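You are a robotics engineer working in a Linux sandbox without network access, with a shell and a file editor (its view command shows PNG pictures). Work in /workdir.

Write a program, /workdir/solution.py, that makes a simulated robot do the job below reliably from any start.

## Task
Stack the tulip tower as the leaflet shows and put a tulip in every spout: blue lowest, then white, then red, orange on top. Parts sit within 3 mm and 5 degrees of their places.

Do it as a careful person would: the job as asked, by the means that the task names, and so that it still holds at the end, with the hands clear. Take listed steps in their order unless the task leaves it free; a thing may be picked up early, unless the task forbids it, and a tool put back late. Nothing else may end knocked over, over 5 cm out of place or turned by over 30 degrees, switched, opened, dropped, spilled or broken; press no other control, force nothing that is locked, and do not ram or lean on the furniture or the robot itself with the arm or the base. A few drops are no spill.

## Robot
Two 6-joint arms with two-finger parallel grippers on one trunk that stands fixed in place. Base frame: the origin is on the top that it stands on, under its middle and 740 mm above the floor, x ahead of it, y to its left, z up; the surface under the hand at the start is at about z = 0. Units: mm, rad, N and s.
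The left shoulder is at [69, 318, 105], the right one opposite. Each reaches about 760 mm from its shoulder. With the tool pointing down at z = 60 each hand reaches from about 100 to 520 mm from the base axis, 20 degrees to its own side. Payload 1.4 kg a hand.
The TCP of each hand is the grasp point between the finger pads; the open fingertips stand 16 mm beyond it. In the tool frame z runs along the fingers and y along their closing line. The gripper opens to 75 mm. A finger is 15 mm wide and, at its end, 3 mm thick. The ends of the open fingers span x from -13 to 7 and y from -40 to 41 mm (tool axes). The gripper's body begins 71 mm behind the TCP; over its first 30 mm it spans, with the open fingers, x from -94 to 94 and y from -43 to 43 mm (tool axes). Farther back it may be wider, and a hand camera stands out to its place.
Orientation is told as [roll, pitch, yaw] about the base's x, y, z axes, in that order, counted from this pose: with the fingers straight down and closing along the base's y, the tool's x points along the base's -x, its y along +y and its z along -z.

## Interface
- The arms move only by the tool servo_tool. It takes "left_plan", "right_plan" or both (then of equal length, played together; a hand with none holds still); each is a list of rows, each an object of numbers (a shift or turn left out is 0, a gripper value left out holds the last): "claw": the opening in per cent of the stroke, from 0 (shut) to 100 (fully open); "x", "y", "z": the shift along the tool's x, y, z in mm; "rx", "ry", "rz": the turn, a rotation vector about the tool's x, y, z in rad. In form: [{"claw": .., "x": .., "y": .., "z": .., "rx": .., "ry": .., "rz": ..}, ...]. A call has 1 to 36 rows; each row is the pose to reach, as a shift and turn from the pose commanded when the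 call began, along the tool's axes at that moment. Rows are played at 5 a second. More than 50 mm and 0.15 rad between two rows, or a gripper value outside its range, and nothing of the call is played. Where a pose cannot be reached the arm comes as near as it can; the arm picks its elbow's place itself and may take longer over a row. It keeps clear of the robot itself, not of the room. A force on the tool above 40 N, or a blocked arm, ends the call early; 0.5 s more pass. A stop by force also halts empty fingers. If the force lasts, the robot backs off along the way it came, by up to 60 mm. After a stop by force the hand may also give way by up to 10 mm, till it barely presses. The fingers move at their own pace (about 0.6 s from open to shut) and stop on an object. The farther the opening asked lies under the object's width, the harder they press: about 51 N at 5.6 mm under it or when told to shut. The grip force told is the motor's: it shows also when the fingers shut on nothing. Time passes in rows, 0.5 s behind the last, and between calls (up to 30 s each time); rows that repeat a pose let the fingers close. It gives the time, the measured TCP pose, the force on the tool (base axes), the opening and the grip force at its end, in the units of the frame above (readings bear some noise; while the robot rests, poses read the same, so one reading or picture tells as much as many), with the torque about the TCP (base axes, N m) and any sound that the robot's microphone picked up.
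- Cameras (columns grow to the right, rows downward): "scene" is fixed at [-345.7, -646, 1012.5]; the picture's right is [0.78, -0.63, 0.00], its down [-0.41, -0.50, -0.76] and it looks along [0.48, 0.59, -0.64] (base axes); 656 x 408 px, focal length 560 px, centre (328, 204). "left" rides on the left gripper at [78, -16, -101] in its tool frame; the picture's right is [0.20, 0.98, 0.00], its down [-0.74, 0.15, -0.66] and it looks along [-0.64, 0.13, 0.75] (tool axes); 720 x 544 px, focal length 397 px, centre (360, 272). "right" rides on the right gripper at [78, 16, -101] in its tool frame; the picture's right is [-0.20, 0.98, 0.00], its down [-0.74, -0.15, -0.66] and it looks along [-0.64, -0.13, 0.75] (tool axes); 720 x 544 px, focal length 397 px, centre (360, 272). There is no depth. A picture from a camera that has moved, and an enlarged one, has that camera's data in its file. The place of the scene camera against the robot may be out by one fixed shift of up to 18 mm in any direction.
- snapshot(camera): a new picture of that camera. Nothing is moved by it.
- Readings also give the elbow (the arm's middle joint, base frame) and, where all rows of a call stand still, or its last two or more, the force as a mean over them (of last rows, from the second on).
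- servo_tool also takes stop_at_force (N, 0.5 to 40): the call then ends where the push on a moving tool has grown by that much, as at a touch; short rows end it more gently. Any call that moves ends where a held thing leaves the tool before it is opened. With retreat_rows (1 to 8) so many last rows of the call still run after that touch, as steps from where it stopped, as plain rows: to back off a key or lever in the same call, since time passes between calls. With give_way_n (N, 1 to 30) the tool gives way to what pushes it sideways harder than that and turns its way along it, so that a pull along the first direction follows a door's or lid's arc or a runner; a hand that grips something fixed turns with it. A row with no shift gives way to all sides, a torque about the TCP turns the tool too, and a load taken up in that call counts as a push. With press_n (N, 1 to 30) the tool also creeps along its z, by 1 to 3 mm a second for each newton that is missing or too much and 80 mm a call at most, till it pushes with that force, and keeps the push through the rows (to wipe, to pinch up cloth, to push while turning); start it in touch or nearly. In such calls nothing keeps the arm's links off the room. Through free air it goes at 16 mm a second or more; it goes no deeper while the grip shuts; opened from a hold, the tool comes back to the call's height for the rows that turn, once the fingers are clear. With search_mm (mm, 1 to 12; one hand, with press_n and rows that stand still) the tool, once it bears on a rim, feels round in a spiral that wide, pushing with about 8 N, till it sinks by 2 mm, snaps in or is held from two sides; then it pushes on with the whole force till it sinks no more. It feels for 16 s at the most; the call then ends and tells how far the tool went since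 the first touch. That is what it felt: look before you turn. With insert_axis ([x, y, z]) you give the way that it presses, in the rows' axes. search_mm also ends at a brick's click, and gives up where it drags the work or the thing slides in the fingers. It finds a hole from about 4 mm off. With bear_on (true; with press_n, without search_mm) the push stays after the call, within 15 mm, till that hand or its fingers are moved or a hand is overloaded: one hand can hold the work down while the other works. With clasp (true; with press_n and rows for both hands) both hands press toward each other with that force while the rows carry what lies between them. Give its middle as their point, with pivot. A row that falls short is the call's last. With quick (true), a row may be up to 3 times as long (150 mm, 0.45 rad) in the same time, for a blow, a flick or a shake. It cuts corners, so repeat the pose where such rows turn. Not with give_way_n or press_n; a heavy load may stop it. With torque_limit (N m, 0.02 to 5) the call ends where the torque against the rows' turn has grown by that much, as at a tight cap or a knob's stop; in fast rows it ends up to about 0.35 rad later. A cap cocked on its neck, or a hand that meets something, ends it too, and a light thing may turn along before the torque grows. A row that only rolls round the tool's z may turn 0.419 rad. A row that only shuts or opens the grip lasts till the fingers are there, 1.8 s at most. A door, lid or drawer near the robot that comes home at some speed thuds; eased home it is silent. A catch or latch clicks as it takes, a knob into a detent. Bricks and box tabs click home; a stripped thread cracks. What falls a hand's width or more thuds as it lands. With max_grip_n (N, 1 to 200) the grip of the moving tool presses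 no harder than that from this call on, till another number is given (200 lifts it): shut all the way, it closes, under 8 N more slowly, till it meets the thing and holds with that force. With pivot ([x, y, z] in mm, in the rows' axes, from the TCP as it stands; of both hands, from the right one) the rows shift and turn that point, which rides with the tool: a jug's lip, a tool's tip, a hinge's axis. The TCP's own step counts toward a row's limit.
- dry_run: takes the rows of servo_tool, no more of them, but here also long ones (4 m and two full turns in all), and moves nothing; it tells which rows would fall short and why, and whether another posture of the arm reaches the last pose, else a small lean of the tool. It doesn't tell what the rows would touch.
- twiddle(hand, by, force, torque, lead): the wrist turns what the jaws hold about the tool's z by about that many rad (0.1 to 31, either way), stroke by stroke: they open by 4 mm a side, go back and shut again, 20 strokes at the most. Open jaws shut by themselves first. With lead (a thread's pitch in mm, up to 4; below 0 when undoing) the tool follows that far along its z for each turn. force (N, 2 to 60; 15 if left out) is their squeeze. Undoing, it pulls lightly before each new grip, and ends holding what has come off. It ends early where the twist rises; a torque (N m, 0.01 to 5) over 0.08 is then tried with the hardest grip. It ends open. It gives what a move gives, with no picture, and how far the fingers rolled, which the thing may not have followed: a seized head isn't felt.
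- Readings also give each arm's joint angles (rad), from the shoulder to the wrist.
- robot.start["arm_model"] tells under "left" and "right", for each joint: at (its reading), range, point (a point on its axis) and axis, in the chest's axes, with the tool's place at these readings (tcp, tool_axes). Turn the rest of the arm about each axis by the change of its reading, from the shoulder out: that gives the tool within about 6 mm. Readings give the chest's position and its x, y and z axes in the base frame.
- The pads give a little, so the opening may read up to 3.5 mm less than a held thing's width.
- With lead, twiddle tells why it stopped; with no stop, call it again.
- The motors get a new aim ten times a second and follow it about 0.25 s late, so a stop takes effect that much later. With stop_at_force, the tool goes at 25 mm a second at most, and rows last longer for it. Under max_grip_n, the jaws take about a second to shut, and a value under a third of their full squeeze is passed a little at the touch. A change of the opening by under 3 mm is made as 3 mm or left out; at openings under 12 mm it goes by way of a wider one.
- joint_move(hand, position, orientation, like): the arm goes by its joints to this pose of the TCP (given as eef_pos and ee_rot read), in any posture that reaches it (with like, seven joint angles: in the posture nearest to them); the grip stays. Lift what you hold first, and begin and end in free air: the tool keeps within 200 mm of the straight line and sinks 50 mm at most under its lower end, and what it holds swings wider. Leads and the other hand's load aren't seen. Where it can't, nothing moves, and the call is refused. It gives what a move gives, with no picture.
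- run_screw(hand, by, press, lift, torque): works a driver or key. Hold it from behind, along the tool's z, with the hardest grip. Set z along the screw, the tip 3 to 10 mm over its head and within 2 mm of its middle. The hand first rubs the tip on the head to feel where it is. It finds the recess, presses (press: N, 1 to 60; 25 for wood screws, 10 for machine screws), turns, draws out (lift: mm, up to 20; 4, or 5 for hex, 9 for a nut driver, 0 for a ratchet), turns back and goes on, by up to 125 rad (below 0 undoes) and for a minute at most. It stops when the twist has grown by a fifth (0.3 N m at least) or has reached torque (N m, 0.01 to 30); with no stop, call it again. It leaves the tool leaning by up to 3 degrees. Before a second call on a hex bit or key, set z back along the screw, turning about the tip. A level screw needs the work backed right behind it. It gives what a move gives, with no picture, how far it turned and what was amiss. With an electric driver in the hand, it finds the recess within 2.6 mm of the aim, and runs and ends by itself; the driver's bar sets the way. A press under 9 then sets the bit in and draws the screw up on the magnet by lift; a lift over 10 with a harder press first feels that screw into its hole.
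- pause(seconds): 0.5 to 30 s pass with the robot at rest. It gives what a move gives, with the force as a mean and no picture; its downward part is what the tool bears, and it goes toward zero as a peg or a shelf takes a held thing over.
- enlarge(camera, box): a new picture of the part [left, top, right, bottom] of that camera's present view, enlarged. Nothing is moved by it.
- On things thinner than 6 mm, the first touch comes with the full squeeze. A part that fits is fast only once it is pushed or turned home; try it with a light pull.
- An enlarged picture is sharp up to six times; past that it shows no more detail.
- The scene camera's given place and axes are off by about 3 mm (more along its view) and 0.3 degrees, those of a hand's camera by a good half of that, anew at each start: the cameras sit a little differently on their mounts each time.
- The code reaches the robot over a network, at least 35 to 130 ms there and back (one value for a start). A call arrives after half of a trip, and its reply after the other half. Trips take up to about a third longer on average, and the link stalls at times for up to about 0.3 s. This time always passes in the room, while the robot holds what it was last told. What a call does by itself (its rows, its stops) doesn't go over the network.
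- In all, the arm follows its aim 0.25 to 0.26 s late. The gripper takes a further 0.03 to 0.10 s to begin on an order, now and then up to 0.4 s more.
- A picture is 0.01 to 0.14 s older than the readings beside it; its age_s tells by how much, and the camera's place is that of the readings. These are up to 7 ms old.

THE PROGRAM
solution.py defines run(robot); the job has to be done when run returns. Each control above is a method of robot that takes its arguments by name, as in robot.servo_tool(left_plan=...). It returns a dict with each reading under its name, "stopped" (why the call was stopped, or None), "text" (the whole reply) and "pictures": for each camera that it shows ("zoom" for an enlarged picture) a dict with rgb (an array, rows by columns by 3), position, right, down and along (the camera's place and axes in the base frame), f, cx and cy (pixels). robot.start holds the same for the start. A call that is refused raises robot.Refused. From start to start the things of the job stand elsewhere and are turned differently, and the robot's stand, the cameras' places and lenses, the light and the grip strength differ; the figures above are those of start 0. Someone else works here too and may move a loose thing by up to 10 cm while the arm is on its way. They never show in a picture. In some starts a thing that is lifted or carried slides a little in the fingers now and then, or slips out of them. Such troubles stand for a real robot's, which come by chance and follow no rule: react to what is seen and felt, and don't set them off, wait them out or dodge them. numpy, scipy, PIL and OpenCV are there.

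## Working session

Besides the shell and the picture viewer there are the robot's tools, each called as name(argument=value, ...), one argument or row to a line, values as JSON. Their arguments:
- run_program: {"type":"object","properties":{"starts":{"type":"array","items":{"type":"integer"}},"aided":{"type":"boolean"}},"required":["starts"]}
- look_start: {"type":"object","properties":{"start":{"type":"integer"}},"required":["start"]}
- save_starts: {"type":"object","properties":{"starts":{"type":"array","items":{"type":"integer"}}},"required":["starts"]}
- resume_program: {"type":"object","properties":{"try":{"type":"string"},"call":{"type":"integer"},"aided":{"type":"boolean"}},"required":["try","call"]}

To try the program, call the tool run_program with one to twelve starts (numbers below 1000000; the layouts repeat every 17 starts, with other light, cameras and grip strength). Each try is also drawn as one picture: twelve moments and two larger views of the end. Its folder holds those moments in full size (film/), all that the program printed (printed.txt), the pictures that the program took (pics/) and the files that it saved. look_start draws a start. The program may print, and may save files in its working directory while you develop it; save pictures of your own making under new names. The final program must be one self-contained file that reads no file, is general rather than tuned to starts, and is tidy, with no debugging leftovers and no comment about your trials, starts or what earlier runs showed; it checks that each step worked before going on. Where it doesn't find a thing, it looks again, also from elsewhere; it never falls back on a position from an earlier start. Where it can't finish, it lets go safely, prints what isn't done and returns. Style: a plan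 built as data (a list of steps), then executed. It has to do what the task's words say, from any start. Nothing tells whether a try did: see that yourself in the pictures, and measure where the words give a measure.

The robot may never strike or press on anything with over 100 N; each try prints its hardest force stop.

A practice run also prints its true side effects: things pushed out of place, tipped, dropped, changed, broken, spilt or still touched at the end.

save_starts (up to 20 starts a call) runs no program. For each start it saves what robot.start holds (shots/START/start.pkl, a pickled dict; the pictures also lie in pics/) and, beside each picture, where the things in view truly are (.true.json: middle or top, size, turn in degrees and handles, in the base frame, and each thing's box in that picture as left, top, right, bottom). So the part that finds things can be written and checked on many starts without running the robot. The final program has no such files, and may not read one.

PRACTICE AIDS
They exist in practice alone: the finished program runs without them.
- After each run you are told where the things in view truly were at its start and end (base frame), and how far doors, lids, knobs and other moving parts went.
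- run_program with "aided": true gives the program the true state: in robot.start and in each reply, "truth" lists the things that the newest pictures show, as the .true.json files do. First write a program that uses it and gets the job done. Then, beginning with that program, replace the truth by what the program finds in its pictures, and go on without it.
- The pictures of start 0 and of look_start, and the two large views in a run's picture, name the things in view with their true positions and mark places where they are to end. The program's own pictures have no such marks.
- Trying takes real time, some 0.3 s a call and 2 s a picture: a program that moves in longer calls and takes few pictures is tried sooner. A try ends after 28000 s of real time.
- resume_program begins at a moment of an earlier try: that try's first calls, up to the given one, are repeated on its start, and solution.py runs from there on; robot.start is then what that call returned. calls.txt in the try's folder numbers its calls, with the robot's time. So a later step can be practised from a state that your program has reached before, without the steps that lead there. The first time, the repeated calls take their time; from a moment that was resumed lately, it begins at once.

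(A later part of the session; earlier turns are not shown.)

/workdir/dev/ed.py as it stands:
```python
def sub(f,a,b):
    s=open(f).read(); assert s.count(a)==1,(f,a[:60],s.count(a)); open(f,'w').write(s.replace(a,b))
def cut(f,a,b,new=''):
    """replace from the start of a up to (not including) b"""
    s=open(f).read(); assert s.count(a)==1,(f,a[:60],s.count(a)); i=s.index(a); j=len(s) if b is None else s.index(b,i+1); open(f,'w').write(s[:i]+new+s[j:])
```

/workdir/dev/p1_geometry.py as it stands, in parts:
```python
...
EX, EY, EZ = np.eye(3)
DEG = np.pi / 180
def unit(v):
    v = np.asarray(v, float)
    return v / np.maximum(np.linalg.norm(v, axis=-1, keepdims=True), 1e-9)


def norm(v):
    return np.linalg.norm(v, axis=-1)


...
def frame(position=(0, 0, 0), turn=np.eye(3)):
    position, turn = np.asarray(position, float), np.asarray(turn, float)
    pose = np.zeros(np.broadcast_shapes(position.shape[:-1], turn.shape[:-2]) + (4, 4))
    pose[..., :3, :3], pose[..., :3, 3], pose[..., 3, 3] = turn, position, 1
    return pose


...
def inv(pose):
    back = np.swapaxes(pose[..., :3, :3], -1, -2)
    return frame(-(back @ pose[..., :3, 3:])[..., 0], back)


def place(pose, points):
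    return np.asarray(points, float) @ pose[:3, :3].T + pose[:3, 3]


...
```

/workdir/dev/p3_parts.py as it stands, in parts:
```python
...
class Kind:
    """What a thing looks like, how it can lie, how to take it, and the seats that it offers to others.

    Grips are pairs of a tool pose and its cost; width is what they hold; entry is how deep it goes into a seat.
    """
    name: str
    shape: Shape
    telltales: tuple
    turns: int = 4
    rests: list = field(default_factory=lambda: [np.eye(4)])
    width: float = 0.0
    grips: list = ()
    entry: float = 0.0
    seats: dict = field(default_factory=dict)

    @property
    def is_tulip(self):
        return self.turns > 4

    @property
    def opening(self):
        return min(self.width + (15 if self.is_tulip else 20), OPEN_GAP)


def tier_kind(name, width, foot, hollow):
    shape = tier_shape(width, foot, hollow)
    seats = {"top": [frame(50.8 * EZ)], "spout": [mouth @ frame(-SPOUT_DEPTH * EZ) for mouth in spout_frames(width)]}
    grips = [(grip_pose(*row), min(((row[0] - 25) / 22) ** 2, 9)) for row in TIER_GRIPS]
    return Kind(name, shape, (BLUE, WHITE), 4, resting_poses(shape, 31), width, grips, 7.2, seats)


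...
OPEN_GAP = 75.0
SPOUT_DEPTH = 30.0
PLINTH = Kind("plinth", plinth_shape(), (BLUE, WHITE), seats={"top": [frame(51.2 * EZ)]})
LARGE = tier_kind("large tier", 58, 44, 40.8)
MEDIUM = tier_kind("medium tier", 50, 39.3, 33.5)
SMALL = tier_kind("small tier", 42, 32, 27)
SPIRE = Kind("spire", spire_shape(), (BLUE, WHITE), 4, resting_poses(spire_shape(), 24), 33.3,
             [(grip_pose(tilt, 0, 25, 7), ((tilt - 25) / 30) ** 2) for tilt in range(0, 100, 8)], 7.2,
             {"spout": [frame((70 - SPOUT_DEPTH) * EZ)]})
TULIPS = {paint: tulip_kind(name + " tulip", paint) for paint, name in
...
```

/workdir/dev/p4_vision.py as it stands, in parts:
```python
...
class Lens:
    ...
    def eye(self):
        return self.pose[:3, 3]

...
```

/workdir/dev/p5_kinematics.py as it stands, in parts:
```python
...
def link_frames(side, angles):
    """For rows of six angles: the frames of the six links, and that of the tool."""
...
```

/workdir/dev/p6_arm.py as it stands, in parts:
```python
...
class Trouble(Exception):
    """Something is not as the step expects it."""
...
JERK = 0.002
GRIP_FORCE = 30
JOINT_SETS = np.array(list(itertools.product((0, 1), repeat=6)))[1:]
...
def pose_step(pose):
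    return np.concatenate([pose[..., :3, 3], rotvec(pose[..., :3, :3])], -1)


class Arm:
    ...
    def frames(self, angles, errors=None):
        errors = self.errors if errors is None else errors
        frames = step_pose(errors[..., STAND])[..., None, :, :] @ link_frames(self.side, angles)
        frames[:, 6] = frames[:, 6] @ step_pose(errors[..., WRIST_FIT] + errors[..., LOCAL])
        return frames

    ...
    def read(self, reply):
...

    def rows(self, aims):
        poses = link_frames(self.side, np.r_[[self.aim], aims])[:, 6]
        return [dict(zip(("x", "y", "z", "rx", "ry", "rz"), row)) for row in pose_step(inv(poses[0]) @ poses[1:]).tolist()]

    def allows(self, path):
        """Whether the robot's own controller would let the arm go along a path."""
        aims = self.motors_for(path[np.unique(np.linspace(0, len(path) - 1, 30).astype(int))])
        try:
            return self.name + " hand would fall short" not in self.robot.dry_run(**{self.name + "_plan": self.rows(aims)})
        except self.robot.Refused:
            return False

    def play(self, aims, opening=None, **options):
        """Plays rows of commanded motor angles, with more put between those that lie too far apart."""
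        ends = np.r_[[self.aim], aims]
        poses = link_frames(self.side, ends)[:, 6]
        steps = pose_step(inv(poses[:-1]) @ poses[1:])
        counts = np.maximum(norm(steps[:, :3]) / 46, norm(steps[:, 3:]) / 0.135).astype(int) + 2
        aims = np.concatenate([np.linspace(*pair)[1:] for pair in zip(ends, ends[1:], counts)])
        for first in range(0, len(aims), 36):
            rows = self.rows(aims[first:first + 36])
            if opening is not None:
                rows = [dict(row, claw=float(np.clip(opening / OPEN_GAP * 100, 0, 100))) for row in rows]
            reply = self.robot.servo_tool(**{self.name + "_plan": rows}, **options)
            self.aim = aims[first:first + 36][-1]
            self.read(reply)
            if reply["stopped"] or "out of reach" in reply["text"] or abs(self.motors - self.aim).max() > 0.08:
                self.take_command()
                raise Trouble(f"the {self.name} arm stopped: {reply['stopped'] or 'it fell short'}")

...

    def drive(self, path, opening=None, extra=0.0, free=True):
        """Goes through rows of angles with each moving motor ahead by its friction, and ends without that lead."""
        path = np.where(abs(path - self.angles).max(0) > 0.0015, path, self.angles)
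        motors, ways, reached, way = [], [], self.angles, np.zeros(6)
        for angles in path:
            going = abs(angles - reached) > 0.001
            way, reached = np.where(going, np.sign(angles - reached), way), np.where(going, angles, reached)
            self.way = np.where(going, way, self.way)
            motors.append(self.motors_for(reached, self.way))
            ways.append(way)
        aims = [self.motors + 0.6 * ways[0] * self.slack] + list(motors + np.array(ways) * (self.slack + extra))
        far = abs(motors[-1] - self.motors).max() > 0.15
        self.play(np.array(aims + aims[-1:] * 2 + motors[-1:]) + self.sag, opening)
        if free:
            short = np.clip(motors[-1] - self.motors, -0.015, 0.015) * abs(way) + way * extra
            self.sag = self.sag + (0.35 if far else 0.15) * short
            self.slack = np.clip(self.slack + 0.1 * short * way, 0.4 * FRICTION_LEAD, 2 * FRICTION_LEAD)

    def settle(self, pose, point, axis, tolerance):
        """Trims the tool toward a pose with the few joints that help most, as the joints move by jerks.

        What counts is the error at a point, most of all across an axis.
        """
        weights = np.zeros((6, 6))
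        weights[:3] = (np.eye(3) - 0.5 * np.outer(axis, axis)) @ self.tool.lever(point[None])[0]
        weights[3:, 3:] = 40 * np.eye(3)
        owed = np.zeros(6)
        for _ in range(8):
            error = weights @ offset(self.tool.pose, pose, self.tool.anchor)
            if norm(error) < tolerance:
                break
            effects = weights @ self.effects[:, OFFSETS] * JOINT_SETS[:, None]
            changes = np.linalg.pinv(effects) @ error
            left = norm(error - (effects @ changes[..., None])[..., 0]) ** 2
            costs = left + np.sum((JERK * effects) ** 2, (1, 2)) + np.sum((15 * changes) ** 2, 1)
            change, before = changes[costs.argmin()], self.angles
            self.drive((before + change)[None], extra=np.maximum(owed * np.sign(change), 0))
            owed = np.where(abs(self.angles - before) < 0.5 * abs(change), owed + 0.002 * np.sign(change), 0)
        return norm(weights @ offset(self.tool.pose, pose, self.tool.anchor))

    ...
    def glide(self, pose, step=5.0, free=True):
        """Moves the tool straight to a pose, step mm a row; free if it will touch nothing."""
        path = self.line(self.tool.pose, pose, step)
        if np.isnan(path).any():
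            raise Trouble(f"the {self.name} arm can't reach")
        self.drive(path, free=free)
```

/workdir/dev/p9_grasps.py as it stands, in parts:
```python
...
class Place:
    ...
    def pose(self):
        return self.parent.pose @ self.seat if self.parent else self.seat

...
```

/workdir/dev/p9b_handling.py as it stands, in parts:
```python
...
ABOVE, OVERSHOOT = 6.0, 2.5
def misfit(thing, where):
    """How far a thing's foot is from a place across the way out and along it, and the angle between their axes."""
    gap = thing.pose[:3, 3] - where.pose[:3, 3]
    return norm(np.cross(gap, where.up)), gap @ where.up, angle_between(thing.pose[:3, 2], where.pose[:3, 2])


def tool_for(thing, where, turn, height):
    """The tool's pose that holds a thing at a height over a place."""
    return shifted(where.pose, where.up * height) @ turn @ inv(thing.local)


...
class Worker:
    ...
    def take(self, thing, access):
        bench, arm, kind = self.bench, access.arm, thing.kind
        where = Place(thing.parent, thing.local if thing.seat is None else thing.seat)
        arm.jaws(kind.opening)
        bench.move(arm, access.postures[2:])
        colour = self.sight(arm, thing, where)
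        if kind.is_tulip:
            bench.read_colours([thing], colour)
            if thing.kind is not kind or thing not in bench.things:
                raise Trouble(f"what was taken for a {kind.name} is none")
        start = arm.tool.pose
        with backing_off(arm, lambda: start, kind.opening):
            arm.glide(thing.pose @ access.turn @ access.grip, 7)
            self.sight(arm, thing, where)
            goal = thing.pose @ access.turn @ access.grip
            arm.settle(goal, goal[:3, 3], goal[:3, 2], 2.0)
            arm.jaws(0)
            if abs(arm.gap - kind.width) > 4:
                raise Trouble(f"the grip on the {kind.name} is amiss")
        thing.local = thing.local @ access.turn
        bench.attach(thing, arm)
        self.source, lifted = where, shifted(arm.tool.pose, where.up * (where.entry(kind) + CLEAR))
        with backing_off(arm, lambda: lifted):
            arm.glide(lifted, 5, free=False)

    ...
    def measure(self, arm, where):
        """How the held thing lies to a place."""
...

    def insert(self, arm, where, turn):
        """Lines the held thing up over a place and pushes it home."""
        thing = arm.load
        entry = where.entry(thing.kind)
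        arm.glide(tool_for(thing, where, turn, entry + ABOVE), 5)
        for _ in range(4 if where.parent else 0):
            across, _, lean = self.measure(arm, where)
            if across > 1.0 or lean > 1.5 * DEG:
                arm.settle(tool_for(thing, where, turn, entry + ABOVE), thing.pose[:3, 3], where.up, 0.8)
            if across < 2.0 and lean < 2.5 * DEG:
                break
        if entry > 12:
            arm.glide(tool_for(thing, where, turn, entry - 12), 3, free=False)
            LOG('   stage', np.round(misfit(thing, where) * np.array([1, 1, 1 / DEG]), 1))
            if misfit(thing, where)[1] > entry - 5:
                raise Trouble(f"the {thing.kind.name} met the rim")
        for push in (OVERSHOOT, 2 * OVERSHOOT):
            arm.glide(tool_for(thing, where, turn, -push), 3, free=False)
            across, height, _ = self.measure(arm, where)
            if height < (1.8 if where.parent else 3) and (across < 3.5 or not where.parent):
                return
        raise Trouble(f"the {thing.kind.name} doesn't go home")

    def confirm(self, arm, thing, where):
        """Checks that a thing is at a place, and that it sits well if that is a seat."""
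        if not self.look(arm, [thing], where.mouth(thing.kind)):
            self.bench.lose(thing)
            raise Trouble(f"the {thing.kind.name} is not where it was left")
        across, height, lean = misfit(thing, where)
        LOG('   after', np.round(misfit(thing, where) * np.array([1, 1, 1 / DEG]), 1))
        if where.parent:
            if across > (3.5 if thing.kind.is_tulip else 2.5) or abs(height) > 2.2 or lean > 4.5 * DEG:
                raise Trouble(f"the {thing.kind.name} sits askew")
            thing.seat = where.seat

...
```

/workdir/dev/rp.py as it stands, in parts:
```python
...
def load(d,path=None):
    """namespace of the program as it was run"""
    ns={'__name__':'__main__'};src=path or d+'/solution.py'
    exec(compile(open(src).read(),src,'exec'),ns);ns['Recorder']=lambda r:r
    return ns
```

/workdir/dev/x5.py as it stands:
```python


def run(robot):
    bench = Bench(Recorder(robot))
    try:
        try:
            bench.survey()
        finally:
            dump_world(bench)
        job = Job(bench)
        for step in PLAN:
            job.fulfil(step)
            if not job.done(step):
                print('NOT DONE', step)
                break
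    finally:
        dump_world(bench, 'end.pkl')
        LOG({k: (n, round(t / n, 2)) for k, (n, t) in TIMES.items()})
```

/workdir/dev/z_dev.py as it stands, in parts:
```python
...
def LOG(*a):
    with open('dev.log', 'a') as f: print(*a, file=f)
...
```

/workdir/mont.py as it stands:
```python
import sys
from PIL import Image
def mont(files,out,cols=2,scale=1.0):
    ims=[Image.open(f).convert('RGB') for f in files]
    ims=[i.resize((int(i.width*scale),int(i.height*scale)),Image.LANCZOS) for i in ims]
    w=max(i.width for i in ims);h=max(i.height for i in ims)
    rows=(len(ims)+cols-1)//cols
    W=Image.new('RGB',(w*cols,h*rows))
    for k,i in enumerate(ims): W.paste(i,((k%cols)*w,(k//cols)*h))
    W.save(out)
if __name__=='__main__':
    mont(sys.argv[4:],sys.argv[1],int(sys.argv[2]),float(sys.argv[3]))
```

```bash
cd /workdir/dev; python - <<'E'
from ed import *
f='p6_arm.py'
cut(f,"    def rows(self, aims):","    def allows",'''    def rows(self, aims):
        """The rows of a call for commanded motor angles; their turns go on counting past half a turn."""
        poses = link_frames(self.side, np.r_[[self.aim], aims])[:, 6]
        steps = pose_step(inv(poses[0]) @ poses[1:])
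        for before, turn in zip(steps[:, 3:], steps[1:, 3:]):
            turn[:] = min(turn, turn - 2 * np.pi * unit(turn), key=lambda option: norm(option - before))
        return [dict(zip(("x", "y", "z", "rx", "ry", "rz"), row)) for row in steps.tolist()]

''')
cut(f,"        for first in range(0, len(aims), 36):","            self.read(reply)\n            if reply",'''        while len(aims):
            rows = list(itertools.takewhile(lambda row: norm([row["rx"], row["ry"], row["rz"]]) < 2.4, self.rows(aims[:36])))
            if opening is not None:
                rows = [dict(row, claw=float(np.clip(opening / OPEN_GAP * 100, 0, 100))) for row in rows]
            reply = self.robot.servo_tool(**{self.name + "_plan": rows}, **options)
            self.aim, aims = aims[len(rows) - 1], aims[len(rows):]
''')
sub(f,"GRIP_FORCE = 30","STIFFNESS = np.array([80, 80, 80, 13, 10, 10]) * 1000.0\nGRIP_FORCE = 45")
sub(f,"    def drive(self, path",'''    def burden(self, path):
        """How far the load's weight holds each motor back, for rows of angles."""
        if not self.load:
            return 0
        tries = path[:, None] + 1e-3 * np.eye(7, 6)
        centre = np.r_[place(self.load.local, self.load.shape.middle), 1]
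        heights = (self.frames(tries.reshape(-1, 6))[:, 6, 2] @ centre).reshape(-1, 7)
        return (heights[:, :6] - heights[:, 6:]) / 1e-3 * self.load.kind.weight / STIFFNESS

    def drive(self, path''')
sub(f,"        self.play(np.array(aims + aims[-1:] * 2 + motors[-1:]) + self.sag, opening)","        aims = np.array(aims + aims[-1:] * 2 + motors[-1:])\n        self.play(aims + self.sag + self.burden(aims), opening)")
sub(f,"-0.015, 0.015) * abs(way) + way * extra","-0.015, 0.015) + way * extra")
sub(f,'''    def settle(self, pose, point, axis, tolerance):
        """Trims the tool toward a pose with the few joints that help most, as the joints move by jerks.

        What counts is the error at a point, most of all across an axis.
''','''    def settle(self, pose, point, tolerance, axis=np.zeros(3)):
        """Trims the tool toward a pose with the few joints that help most, as the joints move by jerks.

        What counts is the error at a point, and less so along an axis if one is given.
''')
sub(f,"0.5 * np.outer(axis, axis)","0.6 * np.outer(axis, axis)")
f='p3_parts.py'
sub(f,"    seats: dict = field(default_factory=dict)\n","    seats: dict = field(default_factory=dict)\n    weight: float = 0.1\n")
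sub(f,"def tier_kind(name, width, foot, hollow):","def tier_kind(name, width, foot, hollow, weight):")
sub(f,"width, grips, 7.2, seats)","width, grips, 7.2, seats, weight)")
sub(f,"58, 44, 40.8)","58, 44, 40.8, 1.9)");sub(f,"50, 39.3, 33.5)","50, 39.3, 33.5, 1.45)");sub(f,"42, 32, 27)","42, 32, 27, 1.05)")
sub(f,'''{"spout": [frame((70 - SPOUT_DEPTH) * EZ)]})''','''{"spout": [frame((70 - SPOUT_DEPTH) * EZ)]}, 0.3)''')
f='p9b_handling.py'
sub(f,"arm.settle(goal, goal[:3, 3], goal[:3, 2], 2.0)","arm.settle(goal, goal[:3, 3], 2.5)")
cut(f,"    def insert(self","    def confirm",'''    def line_up(self, arm, where, turn):
        """Brings the held thing just over a place, and in line with it if that is a seat."""
        thing = arm.load
        height = where.entry(thing.kind) + ABOVE
        arm.glide(tool_for(thing, where, turn, height), 5)
        for _ in range(4 if where.parent else 0):
            across, _, lean = self.measure(arm, where)
            if across > 1.0 or lean > 1.5 * DEG:
                arm.settle(tool_for(thing, where, turn, height), thing.pose[:3, 3], 0.8, where.up)
            if across < 2.0 and lean < 2.5 * DEG:
                break

    def insert(self, arm, where, turn):
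        """Pushes the held thing home; if it meets the rim, it is lined up anew."""
        thing = arm.load
        entry = where.entry(thing.kind)
        for _ in range(4):
            self.line_up(arm, where, turn)
            if entry > 12:
                arm.glide(tool_for(thing, where, turn, entry - 12), 3, free=False)
                LOG('   stage', np.round(misfit(thing, where) * np.array([1, 1, 1 / DEG]), 1))
                if misfit(thing, where)[1] > entry - 5:
                    continue
            for push in (OVERSHOOT, 2 * OVERSHOOT):
                arm.glide(tool_for(thing, where, turn, -push), 3, free=False)
                across, height, _ = self.measure(arm, where)
                if height < (1.8 if where.parent else 3) and (across < 3.5 or not where.parent):
                    return
                if where.parent and height > entry - 2.5:
                    break
        raise Trouble(f"the {thing.kind.name} doesn't go home")

''')
E
./mk.sh z_dev.py x5.py
```

```text
2094 /workdir/solution.py
```

run_program(
  starts=[1,6,8,22],
)

```text
start 1: the program ran to its end; ended at 407 s after 242 calls; force stops 0; side effects: none; picture: runs/020_start1/film.png
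truly, at the start (base frame, mm): large tower tier middle [121.0, -124.0, 29.0], turned -125.0 degrees; medium tower tier middle [445.0, 128.0, 29.0], turned -6.0 degrees; small tower tier middle [199.0, 64.0, 29.0], turned -160.0 degrees; tower spire middle [474.0, -99.0, 35.0], turned 150.0 degrees; blue wooden tulip middle [325.0, 295.0, 66.0], turned -61.0 degrees; blue wooden tulip middle [264.0, -393.0, 66.0], turned -118.0 degrees; blue wooden tulip middle [428.0, 300.0, 66.0], turned -61.0 degrees; blue wooden tulip middle [202.0, -413.0, 66.0], turned -118.0 degrees; white wooden tulip middle [387.0, 278.0, 66.0], turned -61.0 degrees; white wooden tulip middle [182.0, -351.0, 66.0], turned -118.0 degrees; white wooden tulip middle [445.0, 363.0, 66.0], turned -61.0 degrees; white wooden tulip middle [283.0, -455.0, 66.0], turned -118.0 degrees; red wooden tulip middle [405.0, 340.0, 66.0], turned -61.0 degrees; red wooden tulip middle [157.0, -389.0, 66.0], turned -118.0 degrees; red wooden tulip middle [468.0, 323.0, 66.0], turned -61.0 degrees; red wooden tulip middle [223.0, -372.0, 66.0], turned -118.0 degrees
truly, at the end (base frame, mm): large tower tier middle [340.0, -49.0, 80.0], turned -180.0 degrees; medium tower tier middle [341.0, -50.0, 130.0], turned -90.0 degrees; small tower tier middle [341.0, -49.0, 180.0], turned 90.0 degrees; tower spire middle [342.0, -48.0, 236.0], turned 180.0 degrees; blue wooden tulip middle [325.0, 295.0, 66.0], turned -61.0 degrees; blue wooden tulip middle [264.0, -393.0, 66.0], turned -118.0 degrees; blue wooden tulip middle [428.0, 300.0, 66.0], turned -61.0 degrees; blue wooden tulip middle [202.0, -413.0, 66.0], turned -118.0 degrees; white wooden tulip middle [387.0, 278.0, 66.0], turned -61.0 degrees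; white wooden tulip middle [182.0, -351.0, 66.0], turned -118.0 degrees; white wooden tulip middle [445.0, 363.0, 66.0], turned -61.0 degrees; white wooden tulip middle [283.0, -455.0, 66.0], turned -118.0 degrees; red wooden tulip middle [405.0, 340.0, 66.0], turned -61.0 degrees; red wooden tulip middle [157.0, -389.0, 66.0], turned -118.0 degrees; red wooden tulip middle [468.0, 323.0, 66.0], turned -61.0 degrees; red wooden tulip middle [223.0, -372.0, 66.0], turned -118.0 degrees
Trying again, as the medium tier is not where it was.
Trying again, as the spire doesn't show in the hand.
Trying again, as the spire doesn't show in the hand.
Trying again, as the right arm can't reach.
Trying again, as the plinth is not where it was.
Trying again, as the plinth is not where it was.
Trying again, as the plinth is not where it was.
Trying again, as the plinth is not where it was.
Trying again, as the plinth is not where it was.
NOT DONE spire in every top of the small tier

start 6: the program ran to its end; ended at 1070 s after 699 calls; force stops 0; side effects: none; picture: runs/020_start6/film.png
truly, at the start (base frame, mm): large tower tier middle [172.0, 170.0, 29.0], turned -77.0 degrees; medium tower tier middle [445.0, 408.0, 29.0], turned -77.0 degrees; small tower tier middle [386.0, 622.0, 29.0], turned -52.0 degrees; tower spire middle [219.0, 18.0, 35.0], turned -69.0 degrees; blue wooden tulip middle [161.0, 449.0, 66.0], turned -76.0 degrees; blue wooden tulip middle [426.0, -148.0, 66.0], turned -88.0 degrees; blue wooden tulip middle [262.0, 426.0, 66.0], turned -76.0 degrees; blue wooden tulip middle [382.0, -196.0, 66.0], turned -88.0 degrees; white wooden tulip middle [217.0, 415.0, 66.0], turned -76.0 degrees; white wooden tulip middle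 [334.0, -152.0, 66.0], turned -88.0 degrees; white wooden tulip middle [295.0, 482.0, 66.0], turned -76.0 degrees; white wooden tulip middle [474.0, -192.0, 66.0], turned -88.0 degrees; red wooden tulip middle [251.0, 471.0, 66.0], turned -76.0 degrees; red wooden tulip middle [331.0, -198.0, 66.0], turned -88.0 degrees; red wooden tulip middle [306.0, 437.0, 66.0], turned -76.0 degrees; red wooden tulip middle [380.0, -150.0, 66.0], turned -88.0 degrees
truly, at the end (base frame, mm): large tower tier middle [340.0, 150.0, 80.0], turned -90.0 degrees; medium tower tier middle [341.0, 151.0, 130.0], turned -90.0 degrees; small tower tier middle [342.0, 151.0, 180.0], turned -90.0 degrees; tower spire middle [342.0, 152.0, 236.0], turned 0.0 degrees; blue wooden tulip middle [284.0, 208.0, 117.0], turned -93.0 degrees; blue wooden tulip middle [282.0, 94.0, 117.0], turned -35.0 degrees; blue wooden tulip middle [398.0, 206.0, 117.0], turned -97.0 degrees; blue wooden tulip middle [397.0, 93.0, 117.0], turned -84.0 degrees; white wooden tulip middle [394.0, 203.0, 167.0], turned -135.0 degrees; white wooden tulip middle [394.0, 98.0, 167.0], turned -37.0 degrees; white wooden tulip middle [289.0, 204.0, 167.0], turned -152.0 degrees; white wooden tulip middle [287.0, 98.0, 167.0], turned -35.0 degrees; red wooden tulip middle [293.0, 201.0, 217.0], turned -115.0 degrees; red wooden tulip middle [390.0, 102.0, 217.0], turned -50.0 degrees; red wooden tulip middle [392.0, 200.0, 217.0], turned -97.0 degrees; red wooden tulip middle [292.0, 103.0, 217.0], turned -35.0 degrees
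Trying again, as the holder is not where it was.
Trying again, as the holder is not where it was.
The red tulip has slipped from the hand.
Trying again, as the right arm stopped: stopped in row 14 (right hand): the held thing left the tool; the commanded pose is now the measured one.

start 8: the program ran to its end; ended at 1049 s after 699 calls; force stops 0; side effects: none; picture: runs/020_start8/film.png
truly, at the start (base frame, mm): large tower tier middle [414.0, 108.0, 29.0], turned 171.0 degrees; medium tower tier middle [441.0, 420.0, 29.0], turned -82.0 degrees; small tower tier middle [198.0, 298.0, 29.0], turned 164.0 degrees; tower spire middle [172.0, 197.0, 35.0], turned -1.0 degrees; blue wooden tulip middle [175.0, 540.0, 66.0], turned -109.0 degrees; blue wooden tulip middle [256.0, 45.0, 66.0], turned -79.0 degrees; blue wooden tulip middle [247.0, 467.0, 66.0], turned -109.0 degrees; blue wooden tulip middle [220.0, -9.0, 66.0], turned -79.0 degrees; white wooden tulip middle [203.0, 482.0, 66.0], turned -109.0 degrees; white wooden tulip middle [165.0, 27.0, 66.0], turned -79.0 degrees; white wooden tulip middle [305.0, 496.0, 66.0], turned -109.0 degrees; white wooden tulip middle [310.0, 9.0, 66.0], turned -79.0 degrees; red wooden tulip middle [262.0, 510.0, 66.0], turned -109.0 degrees; red wooden tulip middle [170.0, -19.0, 66.0], turned -79.0 degrees; red wooden tulip middle [291.0, 452.0, 66.0], turned -109.0 degrees; red wooden tulip middle [211.0, 36.0, 66.0], turned -79.0 degrees
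truly, at the end (base frame, mm): large tower tier middle [341.0, 250.0, 80.0], turned -180.0 degrees; medium tower tier middle [341.0, 251.0, 130.0], turned -90.0 degrees; small tower tier middle [342.0, 251.0, 180.0], turned -180.0 degrees; tower spire middle [341.0, 250.0, 236.0], turned 90.0 degrees; blue wooden tulip middle [397.0, 308.0, 117.0], turned -119.0 degrees; blue wooden tulip middle [283.0, 193.0, 117.0], turned -34.0 degrees; blue wooden tulip middle [283.0, 307.0, 117.0], turned -153.0 degrees; blue wooden tulip middle [398.0, 193.0, 117.0], turned -153.0 degrees; white wooden tulip middle [394.0, 305.0, 167.0], turned -175.0 degrees; white wooden tulip middle [395.0, 199.0, 167.0], turned -117.0 degrees; white wooden tulip middle [287.0, 303.0, 167.0], turned -177.0 degrees; white wooden tulip middle [288.0, 198.0, 167.0], turned -33.0 degrees; red wooden tulip middle [292.0, 299.0, 217.0], turned -83.0 degrees; red wooden tulip middle [391.0, 202.0, 217.0], turned -92.0 degrees; red wooden tulip middle [390.0, 300.0, 217.0], turned -120.0 degrees; red wooden tulip middle [293.0, 202.0, 217.0], turned -68.0 degrees
Trying again, as the white tulip is not where it was.
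Trying again, as the white tulip is not where it was.

start 22: the program ran to its end; ended at 432 s after 250 calls; force stops 0; side effects: none; picture: runs/020_start22/film.png
truly, at the start (base frame, mm): large tower tier middle [315.0, -26.0, 29.0], turned -138.0 degrees; medium tower tier middle [476.0, 486.0, 29.0], turned -156.0 degrees; small tower tier middle [464.0, 295.0, 29.0], turned -167.0 degrees; tower spire middle [219.0, 138.0, 35.0], turned 41.0 degrees; blue wooden tulip middle [176.0, 444.0, 66.0], turned -75.0 degrees; blue wooden tulip middle [414.0, -163.0, 66.0], turned -80.0 degrees; blue wooden tulip middle [277.0, 424.0, 66.0], turned -75.0 degrees; blue wooden tulip middle [377.0, -216.0, 66.0], turned -80.0 degrees; white wooden tulip middle [232.0, 412.0, 66.0], turned -75.0 degrees; white wooden tulip middle [323.0, -179.0, 66.0], turned -80.0 degrees; white wooden tulip middle [303.0, 479.0, 65.0], turned -75.0 degrees; white wooden tulip middle [467.0, -200.0, 66.0], turned -80.0 degrees; red wooden tulip middle [265.0, 468.0, 66.0], turned -75.0 degrees; red wooden tulip middle [327.0, -225.0, 66.0], turned -80.0 degrees; red wooden tulip middle [321.0, 436.0, 66.0], turned -75.0 degrees; red wooden tulip middle [369.0, -171.0, 66.0], turned -80.0 degrees
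truly, at the end (base frame, mm): large tower tier middle [341.0, 150.0, 80.0], turned -90.0 degrees; medium tower tier middle [340.0, 150.0, 130.0], turned 180.0 degrees; small tower tier middle [340.0, 150.0, 180.0], turned 180.0 degrees; tower spire middle [209.0, -124.0, 35.0], turned -67.0 degrees; blue wooden tulip middle [176.0, 444.0, 66.0], turned -75.0 degrees; blue wooden tulip middle [414.0, -163.0, 66.0], turned -80.0 degrees; blue wooden tulip middle [277.0, 424.0, 66.0], turned -75.0 degrees; white wooden tulip middle [232.0, 412.0, 66.0], turned -75.0 degrees; white wooden tulip middle [323.0, -179.0, 66.0], turned -80.0 degrees; white wooden tulip middle [467.0, -200.0, 66.0], turned -80.0 degrees; red wooden tulip middle [265.0, 468.0, 66.0], turned -75.0 degrees; red wooden tulip middle [327.0, -225.0, 66.0], turned -80.0 degrees; red wooden tulip middle [369.0, -171.0, 66.0], turned -80.0 degrees; orange wooden tulip middle [455.0, -156.0, 66.0], turned -80.0 degrees; beech tulip holder middle [393.0, -190.0, 16.0], turned -80.0 degrees; tulip tower plinth middle [340.0, 150.0, 30.0], turned -90.0 degrees
Trying again, as the spire can't be set down as it is held.
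Trying again, as the spire is not where it was.
Trying again, as the spire is not where it was.
Trying again, as the spire is not where it was.
Trying again, as the spire is not where it was.
Trying again, as the spire is not where it was.
Trying again, as the spire is not where it was.
Trying again, as the spire is not where it was.
NOT DONE spire in every top of the small tier
```

View /workdir/runs/020_start6/film.png

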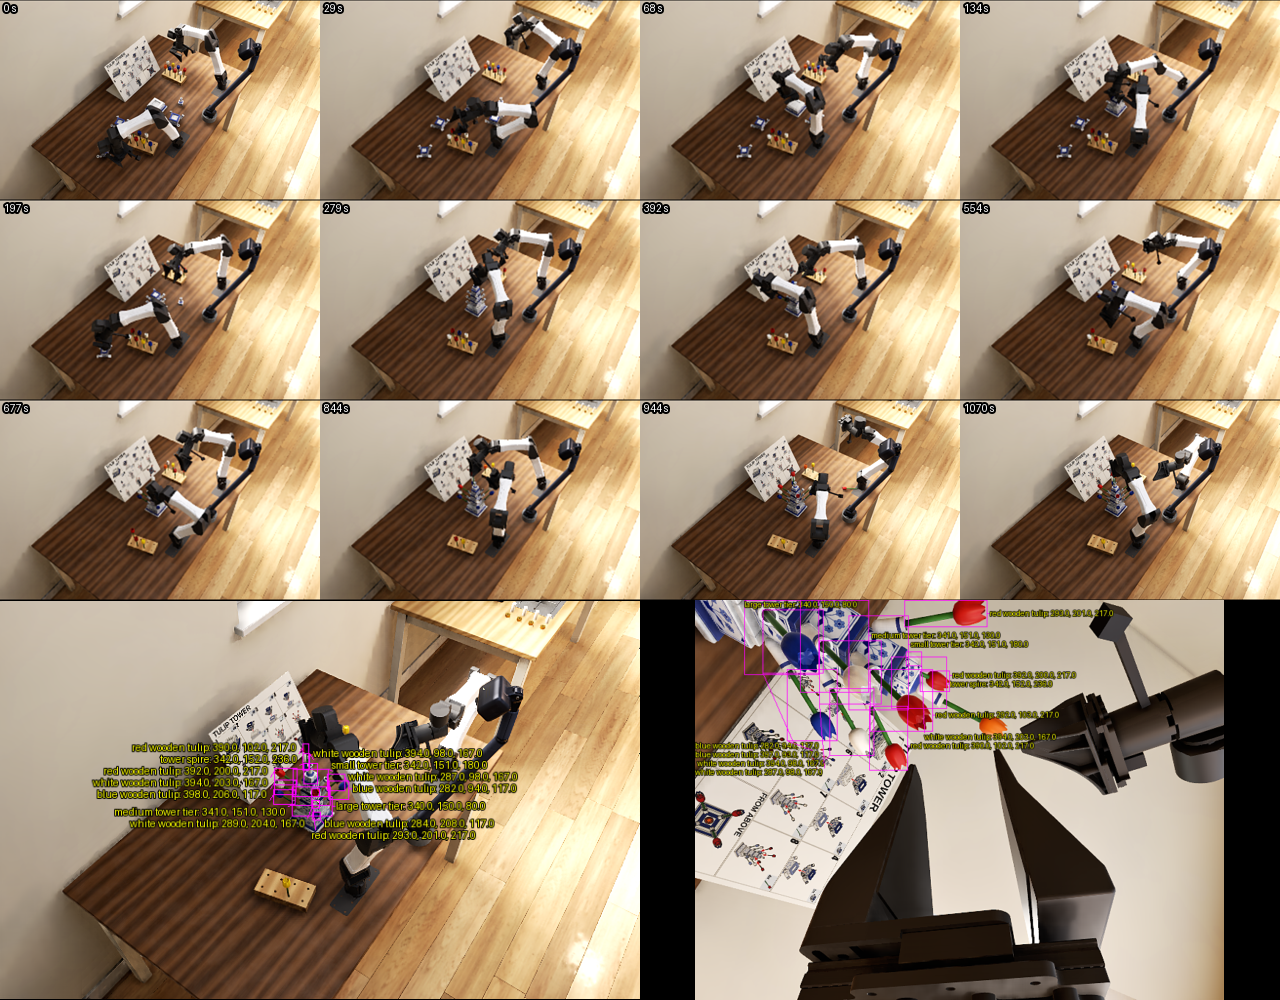

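```bash
cd /workdir/runs; grep -v "^  fit\|recognise" 020_start6/dev.log | tr '\n' ' ' | sed 's/ITEM/\nITEM/g; s/   misfit//g; s/  */ /g' | cut -c1-330
```

```text
ITEM large tier right 30 0+1 plinth call 53 cpu 20 real 102 [ 2.7 30.1 0.5] [1.4 0.9 1.3] [ 0.4 -0.1 0.5] after [ 0.5 -0.5 0.2] 
ITEM medium tier left 30 0+0 large tier call 89 cpu 27 real 186 [ 0.4 26.7 0.8] [ 1.5 11.5 0.6] [ 1. -1. 0.2] after [ 0.7 -1.1 0.1] 
ITEM small tier left 30 3+1 medium tier call 119 cpu 34 real 243 [ 3.1 26.3 1.6] [ 1.9 13.4 0.1] [ 0.7 -1.2 0.1] after [ 0.8 -1.1 0.1] 
ITEM spire left 40 0+4 small tier call 147 cpu 42 real 304 [ 3.6 23.8 2.1] [ 1.4 15.4 0.4] [0.7 0.3 1.4] after [ 1.1 -0.2 0.6] 
ITEM blue tulip right 40 2+1 large tier call 179 cpu 51 real 371 [ 1.8 52.6 2.4] [ 5.5 30.8 0.5] [ 0.3 35.4 0.5] stage [ 0.4 16.3 0.5] [1.4 0.3 0.9] after [ 1.3 -0.3 3.5] 
ITEM blue tulip left 40 2+1 large tier call 216 cpu 59 real 450 [ 2. 50.4 1.5] [ 2.5 33.4 0.6] [ 0.3 35.7 0.1] stage [ 0.2 17.6 0.4] [ 0.6 -0.4 0.4] after [ 1.3 -0.4 3.9] 
ITEM blue tulip left 20 1+0 large tier call 254 cpu 67 real 529 [ 0.8 47.6 1.7] [ 1.8 39.6 0.6] stage [ 0.8 19.6 0.3] [ 0.5 -0.1 0.3] after [1.1 0.1 3.8] 
ITEM blue tulip right 20 2+0 large tier call 285 cpu 75 real 598 [ 3. 50.2 3.2] [ 0.5 34.5 0.2] stage [ 1.5 18.2 0.2] [1.1 0.3 0.1] after [0.4 0.3 3.8] 
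ITEM white tulip left 50 3+2 medium tier call 314 cpu 84 real 660 [ 2.8 49.9 0.7] [ 4. 31.2 1.2] [ 0.9 37.4 0.2] stage [ 0.6 16.4 0.3] [ 1.5 -0.9 0.3] after [ 0.8 -0.9 3.9] 
ITEM white tulip right 40 2+2 medium tier call 349 cpu 91 real 733 TROUBLE 355 the holder is not where it was 
ITEM white tulip right 40 2+2 medium tier call 363 cpu 96 real 764 TROUBLE 369 the holder is not where it was 
ITEM white tulip right 40 2+2 medium tier call 377 cpu 102 real 793 [ 3.3 49.7 3. ] [ 4.7 42.8 0.7] [ 4.4 32.5 0.7] [ 1.4 35.3 0.9] stage [ 0.4 17.1 0.5] [ 0.7 -1.4 0.3] after [ 1.1 -0.8 3.6] 
ITEM white tulip left 10 0+0 medium tier call 420 cpu 113 real 890 [ 2.9 49.1 1.6] [ 0.7 36.8 0.1] stage [ 1. 19. 0.3] [ 1.4 -1.2 0.6] after [ 0.9 -0.9 3.5] 
ITEM white tulip right 30 4+0 medium tier call 449 cpu 121 real 962 [ 2.9 54.1 5.4] [ 0.8 52.3 0. ] [ 2.1 34.1 0.4] [ 0.9 37. 0.3] stage [ 0.9 16.9 0.2] [ 0.8 -1.6 0.3] after [ 0.8 -1.1 3.5] 
ITEM red tulip left 60 2+4 small tier call 490 cpu 133 real 1063 [ 7.2 53.7 2.1] [ 3.5 34.1 0.7] [ 0.3 35.4 0.3] stage [ 0.2 17.5 0.1] [ 1.3 -0.6 1. ] after [ 0.4 -0.7 3.2] 
ITEM red tulip right 50 1+2 small tier call 523 cpu 140 real 1142 [ 3.3 54.6 2.1] [ 1.2 47.4 0.5] [ 3.8 32.8 0.9] [ 0.6 35.7 0.5] stage [ 1.2 15. 0.5] [0.8 0. 0.8] after [0.9 0.2 4. ] 
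ITEM red tulip left 20 0+0 small tier call 563 cpu 149 real 1234 [ 2.6 52.7 0.5] [ 1.2 35.2 0.2] stage [ 1. 18.6 0.4] [ 0.8 -0.2 0.3] after [ 0.9 -0.1 4. ] 
ITEM red tulip right 20 0+0 small tier call 593 cpu 157 real 1309 STOPPED 604 stopped in row 14 (right hand): the held thing left the tool; the commanded pose is now the measured one TROUBLE 606 the right arm stopped: stopped in row 14 (right hand): the held thing left the tool; the commanded pose is now the measured one 
ITEM red tulip right 60 9+3 small tier call 622 cpu 163 real 1373 [ 5.6 50.4 6.3] [ 1.8 51. 0.1] [ 0.6 35.5 0.3] stage [ 1.5 18.2 0.1] [0.5 0.2 0.6] after [0.9 0.1 4.4] 
ITEM orange tulip left 60 3+2 spire call 660 cpu 172 real 1464 [ 3.3 51.8 0.9] [ 1.3 34.9 0.5] stage [ 0.1 18.1 0.3] [ 0.9 -1.1 0.4] after [ 1.2 -0.7 3.8] {'snapshot:scene': (6, 1.08), 'enlarge:scene': (98, 0.91), 'joint_move:': (3, 0.89), 'pause:': (3, 0.84), 'servo_tool:': (295, 3.24), 'dry_run:': (83, 0.69), 'snapshot:left': 
```

```bash
cd /workdir/runs; sed -n '/ITEM spire/,$p' 020_start1/dev.log | head -60 | cut -c1-230
```

```text
ITEM spire right 40 1+5 small tier call 155 cpu 45 real 322
  fit 34 call 159 r:0.58/738 | spire:0.49/67 0.3s
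  fit 35 call 161 r:0.59/704 | spire:0.39/98 0.3s
  fit 36 call 170 r:0.38/487 l:0.35/383 s:0.36/531 | small:0.54/332 spire:0.22/749 | spire [ 0.1 -0.  -0.1] [-0.3  1.1  0.3] | small [ 0.   0.6 -0.7] [-0.1  0.   0.1] 1.0s
  fit 36 call 170 r:0.08/467 l:0.24/422 s:0.33/586 | small:0.31/345 spire:0.11/807 | r [ 1.7 -0.3 -6.6] [-1.  -0.4  0.1] | spire [20.6  4.7 15.2] [ 0.7  4.3 -0.8] | small [-0.1  0.9 -0.4] [-0.1 -0.1 -0.2] 2.8s
  fit 36 call 170 r:0.00/0 l:0.00/0 s:0.38/509 | small:0.52/109 spire:0.20/231 | spire [ 0.5 -0.9 -0.6] [ 0.1 -0.9  0. ] | small [-0.1  0.8 -0.2] [-0.1 -0.  -0.1] 3.5s
  fit 37 call 170 s:0.38/509 | small:0.52/109 spire:0.20/231 | spire [ 0.5 -0.9 -0.6] [ 0.1 -0.9  0. ] | small [-0.1  0.8 -0.2] [-0.1 -0.  -0.1] 0.7s
  fit 36 call 170 r:0.00/0 l:0.00/0 s:0.33/561 | small:0.49/113 spire:0.14/278 | r [-2.5  4.8 -4.4] [-0.   0.   0.1] | spire [14.4  7.2  7.6] [-0.4 -5.7  0.2] | small [-0.1  0.8 -0.2] [-0.1 -0.  -0.1] 4.4s
  fit 37 call 170 s:0.33/561 | small:0.49/113 spire:0.14/278 | r [-2.5  4.8 -4.4] [-0.   0.   0.1] | spire [14.4  7.2  7.6] [-0.4 -5.7  0.2] | small [-0.1  0.8 -0.2] [-0.1 -0.  -0.1] 1.6s
  fit 37 REJECTED
  fit 36 REJECTED
  fit 38 call 173 r:0.38/486 l:0.35/386 s:0.37/525 | small:0.54/331 | small [ 0.   0.6 -0.7] [-0.1  0.   0.1] 1.1s
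TROUBLE 173 the spire doesn't show in the hand
ITEM spire right 41 0+11 small tier call 173 cpu 54 real 372
  fit 39 call 178 r:0.37/483 l:0.36/365 s:0.36/518 | small:0.55/349 spire:0.21/707 | small [ 0.   0.7 -0.7] [-0.1  0.   0. ] 1.1s
  fit 39 call 178 r:0.33/490 l:0.31/385 s:0.09/485 | small:0.37/333 spire:0.16/763 | spire [0.4 1.5 0.4] [-1.   2.2 -0.4] | small [-0.   0.7 -0.7] [-0.1  0.  -0. ] 2.9s
  fit 39 call 178 r:0.37/484 l:0.34/384 s:0.00/0 | small:0.55/227 spire:0.23/499 | spire [-0.4  0.2  0.4] [-0.7 -0.1 -0.6] 3.8s
  fit 40 call 178 r:0.37/484 l:0.34/384 | small:0.55/227 spire:0.23/499 | spire [-0.4  0.2  0.4] [-0.7 -0.1 -0.6] 0.9s
  fit 39 call 178 r:0.36/484 l:0.34/385 s:0.00/0 | small:0.55/226 spire:0.22/499 | spire [-0.3  0.2  0.4] [-0.7  0.2 -0.5] 5.0s
  fit 40 call 178 r:0.36/484 l:0.34/385 | small:0.55/226 spire:0.22/499 | spire [-0.3  0.2  0.4] [-0.7  0.2 -0.5] 2.2s
  fit 40 REJECTED
  fit 39 REJECTED
  fit 41 call 181 r:0.35/494 l:0.28/386 s:0.33/521 | small:0.52/332 spire:0.16/758 | small [-0.   0.7 -0.7] [-0.1  0.   0. ] 1.1s
TROUBLE 181 the spire doesn't show in the hand
ITEM spire right 44 0+7 small tier call 181 cpu 61 real 397
  fit 42 call 186 r:0.50/628 l:0.36/445 s:0.43/578 | small:0.56/239 spire:0.31/923 | spire [-0.4 -0.1 -0.6] [ 0.4 -4.  -0.7] 1.2s
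   misfit [ 1.8 26.   4.1]
  fit 43 call 190 r:0.43/454 l:0.40/458 s:0.43/582 | small:0.57/256 spire:0.34/923 1.1s
   misfit [ 0.7 14.3  0.6]
  fit 44 call 194 r:0.45/460 l:0.42/435 s:0.45/602 | small:0.56/272 spire:0.38/927 1.2s
   misfit [ 1.  -0.   0.3]
TROUBLE 195 the right arm can't reach
ITEM spire left 48 5+5 small tier call 195 cpu 67 real 435
  fit 45 call 201 l:0.24/875 | spire:0.37/84 holde:0.20/50 red t:0.19/92 blue :0.17/92 orang:0.13/92 yello:0.11/88 white:0.04/81 0.3s
  fit 45 call 201 l:0.24/873 | spire:0.38/83 holde:0.19/49 red t:0.19/92 blue :0.17/92 orang:0.14/92 yello:0.11/88 white:0.04/81 | l [-0.7 -0.9  2.1] [ 0.2 -0.2  0.2] | spire [ 0.7 -0.7 -0.4] [-1.2  0.2  0.1] 0.8s
  fit 45 REJECTED
  fit 46 call 202 l:0.24/877 | plint:0.00/0 red t:0.20/92 blue :0.17/92 orang:0.14/92 yello:0.10/89 white:0.04/81 | plint [ 0.8  0.7 -0. ] [-0.  0.  0.] 0.3s
  fit 46 call 202 l:0.25/875 | plint:0.00/0 red t:0.19/92 blue :0.17/92 orang:0.14/92 yello:0.10/89 white:0.04/81 | l [-0.5 -0.8  2. ] [ 0.1 -0.2  0.1] | plint [ 0.8  0.6 -0. ] [-0.  0.  0.] 0.8s
  fit 46 REJECTED
TROUBLE 202 the plinth is not where it was
  recognise scene [315.   0.] 0.42 ('plinth', array([342.8, -36.6,  -0. ]), 0) 0.8s
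  recognise scene [343.1 -36.4] 0.41 ('plinth', array([342.6, -36.4,  -0. ]), 0) 0.8s
  recognise scene [405. -90.] 0.43 ('plinth', array([342.1, -36.2,  -0. ]), 0) 0.8s
  recognise scene [342.5 -35.9] 0.43 ('plinth', array([342.5, -36.4,  -0. ]), 0) 0.8s
  recognise scene [195.  45.] 0.14 ('plinth', array([295. ,   9.8,   0. ]), 0) 0.8s
ITEM spire left 48 5+5 small tier call 208 cpu 74 real 468
  fit 47 call 211 l:0.25/853 | red t:0.18/85 blue :0.18/85 orang:0.14/85 blue :0.19/80 yello:0.14/85 white:0.05/82 spire:0.36/78 | spire [ 1.  -0.2 -0.4] [-0.7 -0.2  0.5] 0.3s
  fit 47 call 211 l:0.25/852 | red t:0.19/85 blue :0.18/85 orang:0.14/85 blue :0.19/80 yello:0.14/85 white:0.05/81 spire:0.36/78 | spire [ 1.  -0.3 -0.4] [-0.7 -0.2  0.6] 0.8s
  fit 47 REJECTED
  fit 48 call 212 l:0.25/853 | blue :0.18/85 orang:0.14/85 blue :0.19/81 yello:0.11/85 white:0.05/81 plint:0.00/0 | plint [ 2.1 -0.5 -0.1] [-0.  -0.  -0.1] 0.3s
  fit 48 call 212 l:0.25/855 | blue :0.18/85 orang:0.14/85 blue :0.19/81 yello:0.11/85 white:0.06/83 plint:0.00/0 | plint [ 2.1 -0.6 -0.1] [-0.  -0.  -0.2] 0.8s
  fit 48 REJECTED
TROUBLE 212 the plinth is not where it was
  recognise scene [315.   0.] 0.41 ('plinth', array([342.8, -36.6,  -0. ]), 0) 0.9s
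  recognise scene [343.1 -36.4] 0.41 ('plinth', array([342.6, -36.4,  -0. ]), 0) 0.8s
  recognise scene [405. -90.] 0.43 ('plinth', array([342.1, -36.2,  -0. ]), 0) 0.9s
  recognise scene [342.5 -35.9] 0.42 ('plinth', array([342.5, -36.5,  -0. ]), 0) 0.9s
  recognise scene [195.  45.] 0.14 ('plinth', array([295. ,   9.8,   0. ]), 0) 0.9s
ITEM spire left 48 5+5 small tier call 218 cpu 82 real 493
  fit 49 call 221 l:0.24/882 | blue :0.18/92 orang:0.15/92 yello:0.09/92 white:0.04/82 spire:0.35/82 | l [-0.6 -0.1  2.1] [ 0.1 -0.1 -0.1] | spire [ 0.8 -0.6 -0.7] [-1.2  0.3  0.6] 0.3s
```

```bash
cd /workdir/runs; sed -n '/ITEM spire/,$p' 020_start22/dev.log | head -50 | cut -c1-230
```

```text
ITEM spire left 32 5+6 small tier call 136 cpu 38 real 266
  fit 31 call 140 l:0.57/567 | spire:0.56/68 | spire [-0.  2. -0.] [-0.   0.   1.1] 0.4s
  fit 32 call 142 l:0.47/344 | spire:0.45/70 0.4s
TROUBLE 144 the spire can't be set down as it is held
ITEM spire left 32 0+0 None call 144 cpu 41 real 285
  fit 33 call 152 l:0.50/847 r:0.49/170 s:0.65/320 | spire:0.37/449 | spire [-0.2 -0.9  0.2] [ 0.2  0.3 -0. ] 0.7s
   misfit [ 1.  21.7  0.4]
  fit 34 call 157 l:0.49/756 r:0.59/172 s:0.65/313 | spire:0.35/443 0.7s
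   misfit [0.5 1.7 0.2]
  fit 35 call 162 l:0.69/586 r:0.58/83 s:0.70/288 | spire:0.60/184 | spire [0.7 0.7 0.1] [-0.  -0.  -0.2] 0.6s
   after [1.  0.1 0. ]
ITEM spire left 40 0+4 small tier call 162 cpu 45 real 327
  fit 36 call 167 l:0.71/667 | spire:0.53/88 0.3s
  fit 37 call 169 l:0.54/441 | spire:0.24/94 0.3s
  fit 37 call 169 l:0.55/441 | spire:0.27/94 0.7s
  fit 37 REJECTED
TROUBLE 170 the spire is not where it was
  recognise scene [ 210. -120.] 0.68 ('spire', array([ 211.9, -122. ,    0. ]), 0) 0.7s
ITEM spire left 40 0+4 small tier call 176 cpu 49 real 353
  fit 38 call 181 l:0.69/655 | spire:0.49/88 | spire [-0.3 -0.9  0. ] [-0.   0.   0.3] 0.3s
  fit 39 call 183 l:0.52/412 | spire:0.24/93 0.3s
  fit 39 call 183 l:0.52/412 | spire:0.24/93 0.7s
  fit 39 REJECTED
TROUBLE 184 the spire is not where it was
  recognise scene [ 210. -120.] 0.68 ('spire', array([ 211.9, -122. ,    0. ]), 0) 0.7s
ITEM spire left 40 0+4 small tier call 190 cpu 52 real 381
  fit 40 call 195 l:0.69/652 | spire:0.50/88 | spire [-0.8 -1.4  0.1] [-0.   0.   0.3] 0.3s
  fit 41 call 197 l:0.53/415 | spire:0.26/93 0.3s
  fit 41 call 197 l:0.52/415 | spire:0.25/93 0.7s
  fit 41 REJECTED
TROUBLE 198 the spire is not where it was
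  recognise scene [ 210. -120.] 0.69 ('spire', array([ 211.9, -122. ,    0. ]), 0) 0.6s
ITEM spire left 40 0+4 small tier call 204 cpu 55 real 409
  fit 42 call 207 l:0.70/669 | spire:0.52/89 | spire [-0.8 -1.2  0.1] [-0.   0.   0.3] 0.3s
  fit 43 call 209 l:0.52/410 | spire:0.24/92 0.3s
  fit 43 call 209 l:0.52/410 | spire:0.24/92 0.7s
  fit 43 REJECTED
TROUBLE 210 the spire is not where it was
  recognise scene [ 210. -120.] 0.68 ('spire', array([ 211.9, -122. ,    0. ]), 0) 0.8s
ITEM spire left 40 0+4 small tier call 214 cpu 58 real 429
  fit 44 call 219 l:0.69/648 | spire:0.50/88 | spire [-0.5 -0.9  0.1] [-0.   0.   0.2] 0.3s
  fit 45 call 221 l:0.51/403 | spire:0.24/93 0.3s
  fit 45 call 221 l:0.50/403 | spire:0.23/93 0.7s
  fit 45 REJECTED
TROUBLE 222 the spire is not where it was
  recognise scene [ 210. -120.] 0.69 ('spire', array([ 211.9, -122. ,    0. ]), 0) 0.7s
ITEM spire left 40 0+4 small tier call 228 cpu 61 real 457
  fit 46 call 233 l:0.70/659 | spire:0.51/88 | spire [-0.5 -1.   0.1] [-0.   0.   0.3] 0.3s
  fit 47 call 235 l:0.50/409 | spire:0.20/93 0.2s
  fit 47 call 235 l:0.50/409 | spire:0.20/93 0.6s
```

```bash
cd /workdir/runs; python ../mont.py /tmp/a.png 3 0.62 020_start1/fits/038_right.jpg 020_start1/fits/038_left.jpg 020_start1/fits/038_scene.jpg 020_start1/fits/045_left.jpg 020_start22/fits/037_left.jpg 020_start22/fits/036_left.jpg
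```

```text
(no output)
```

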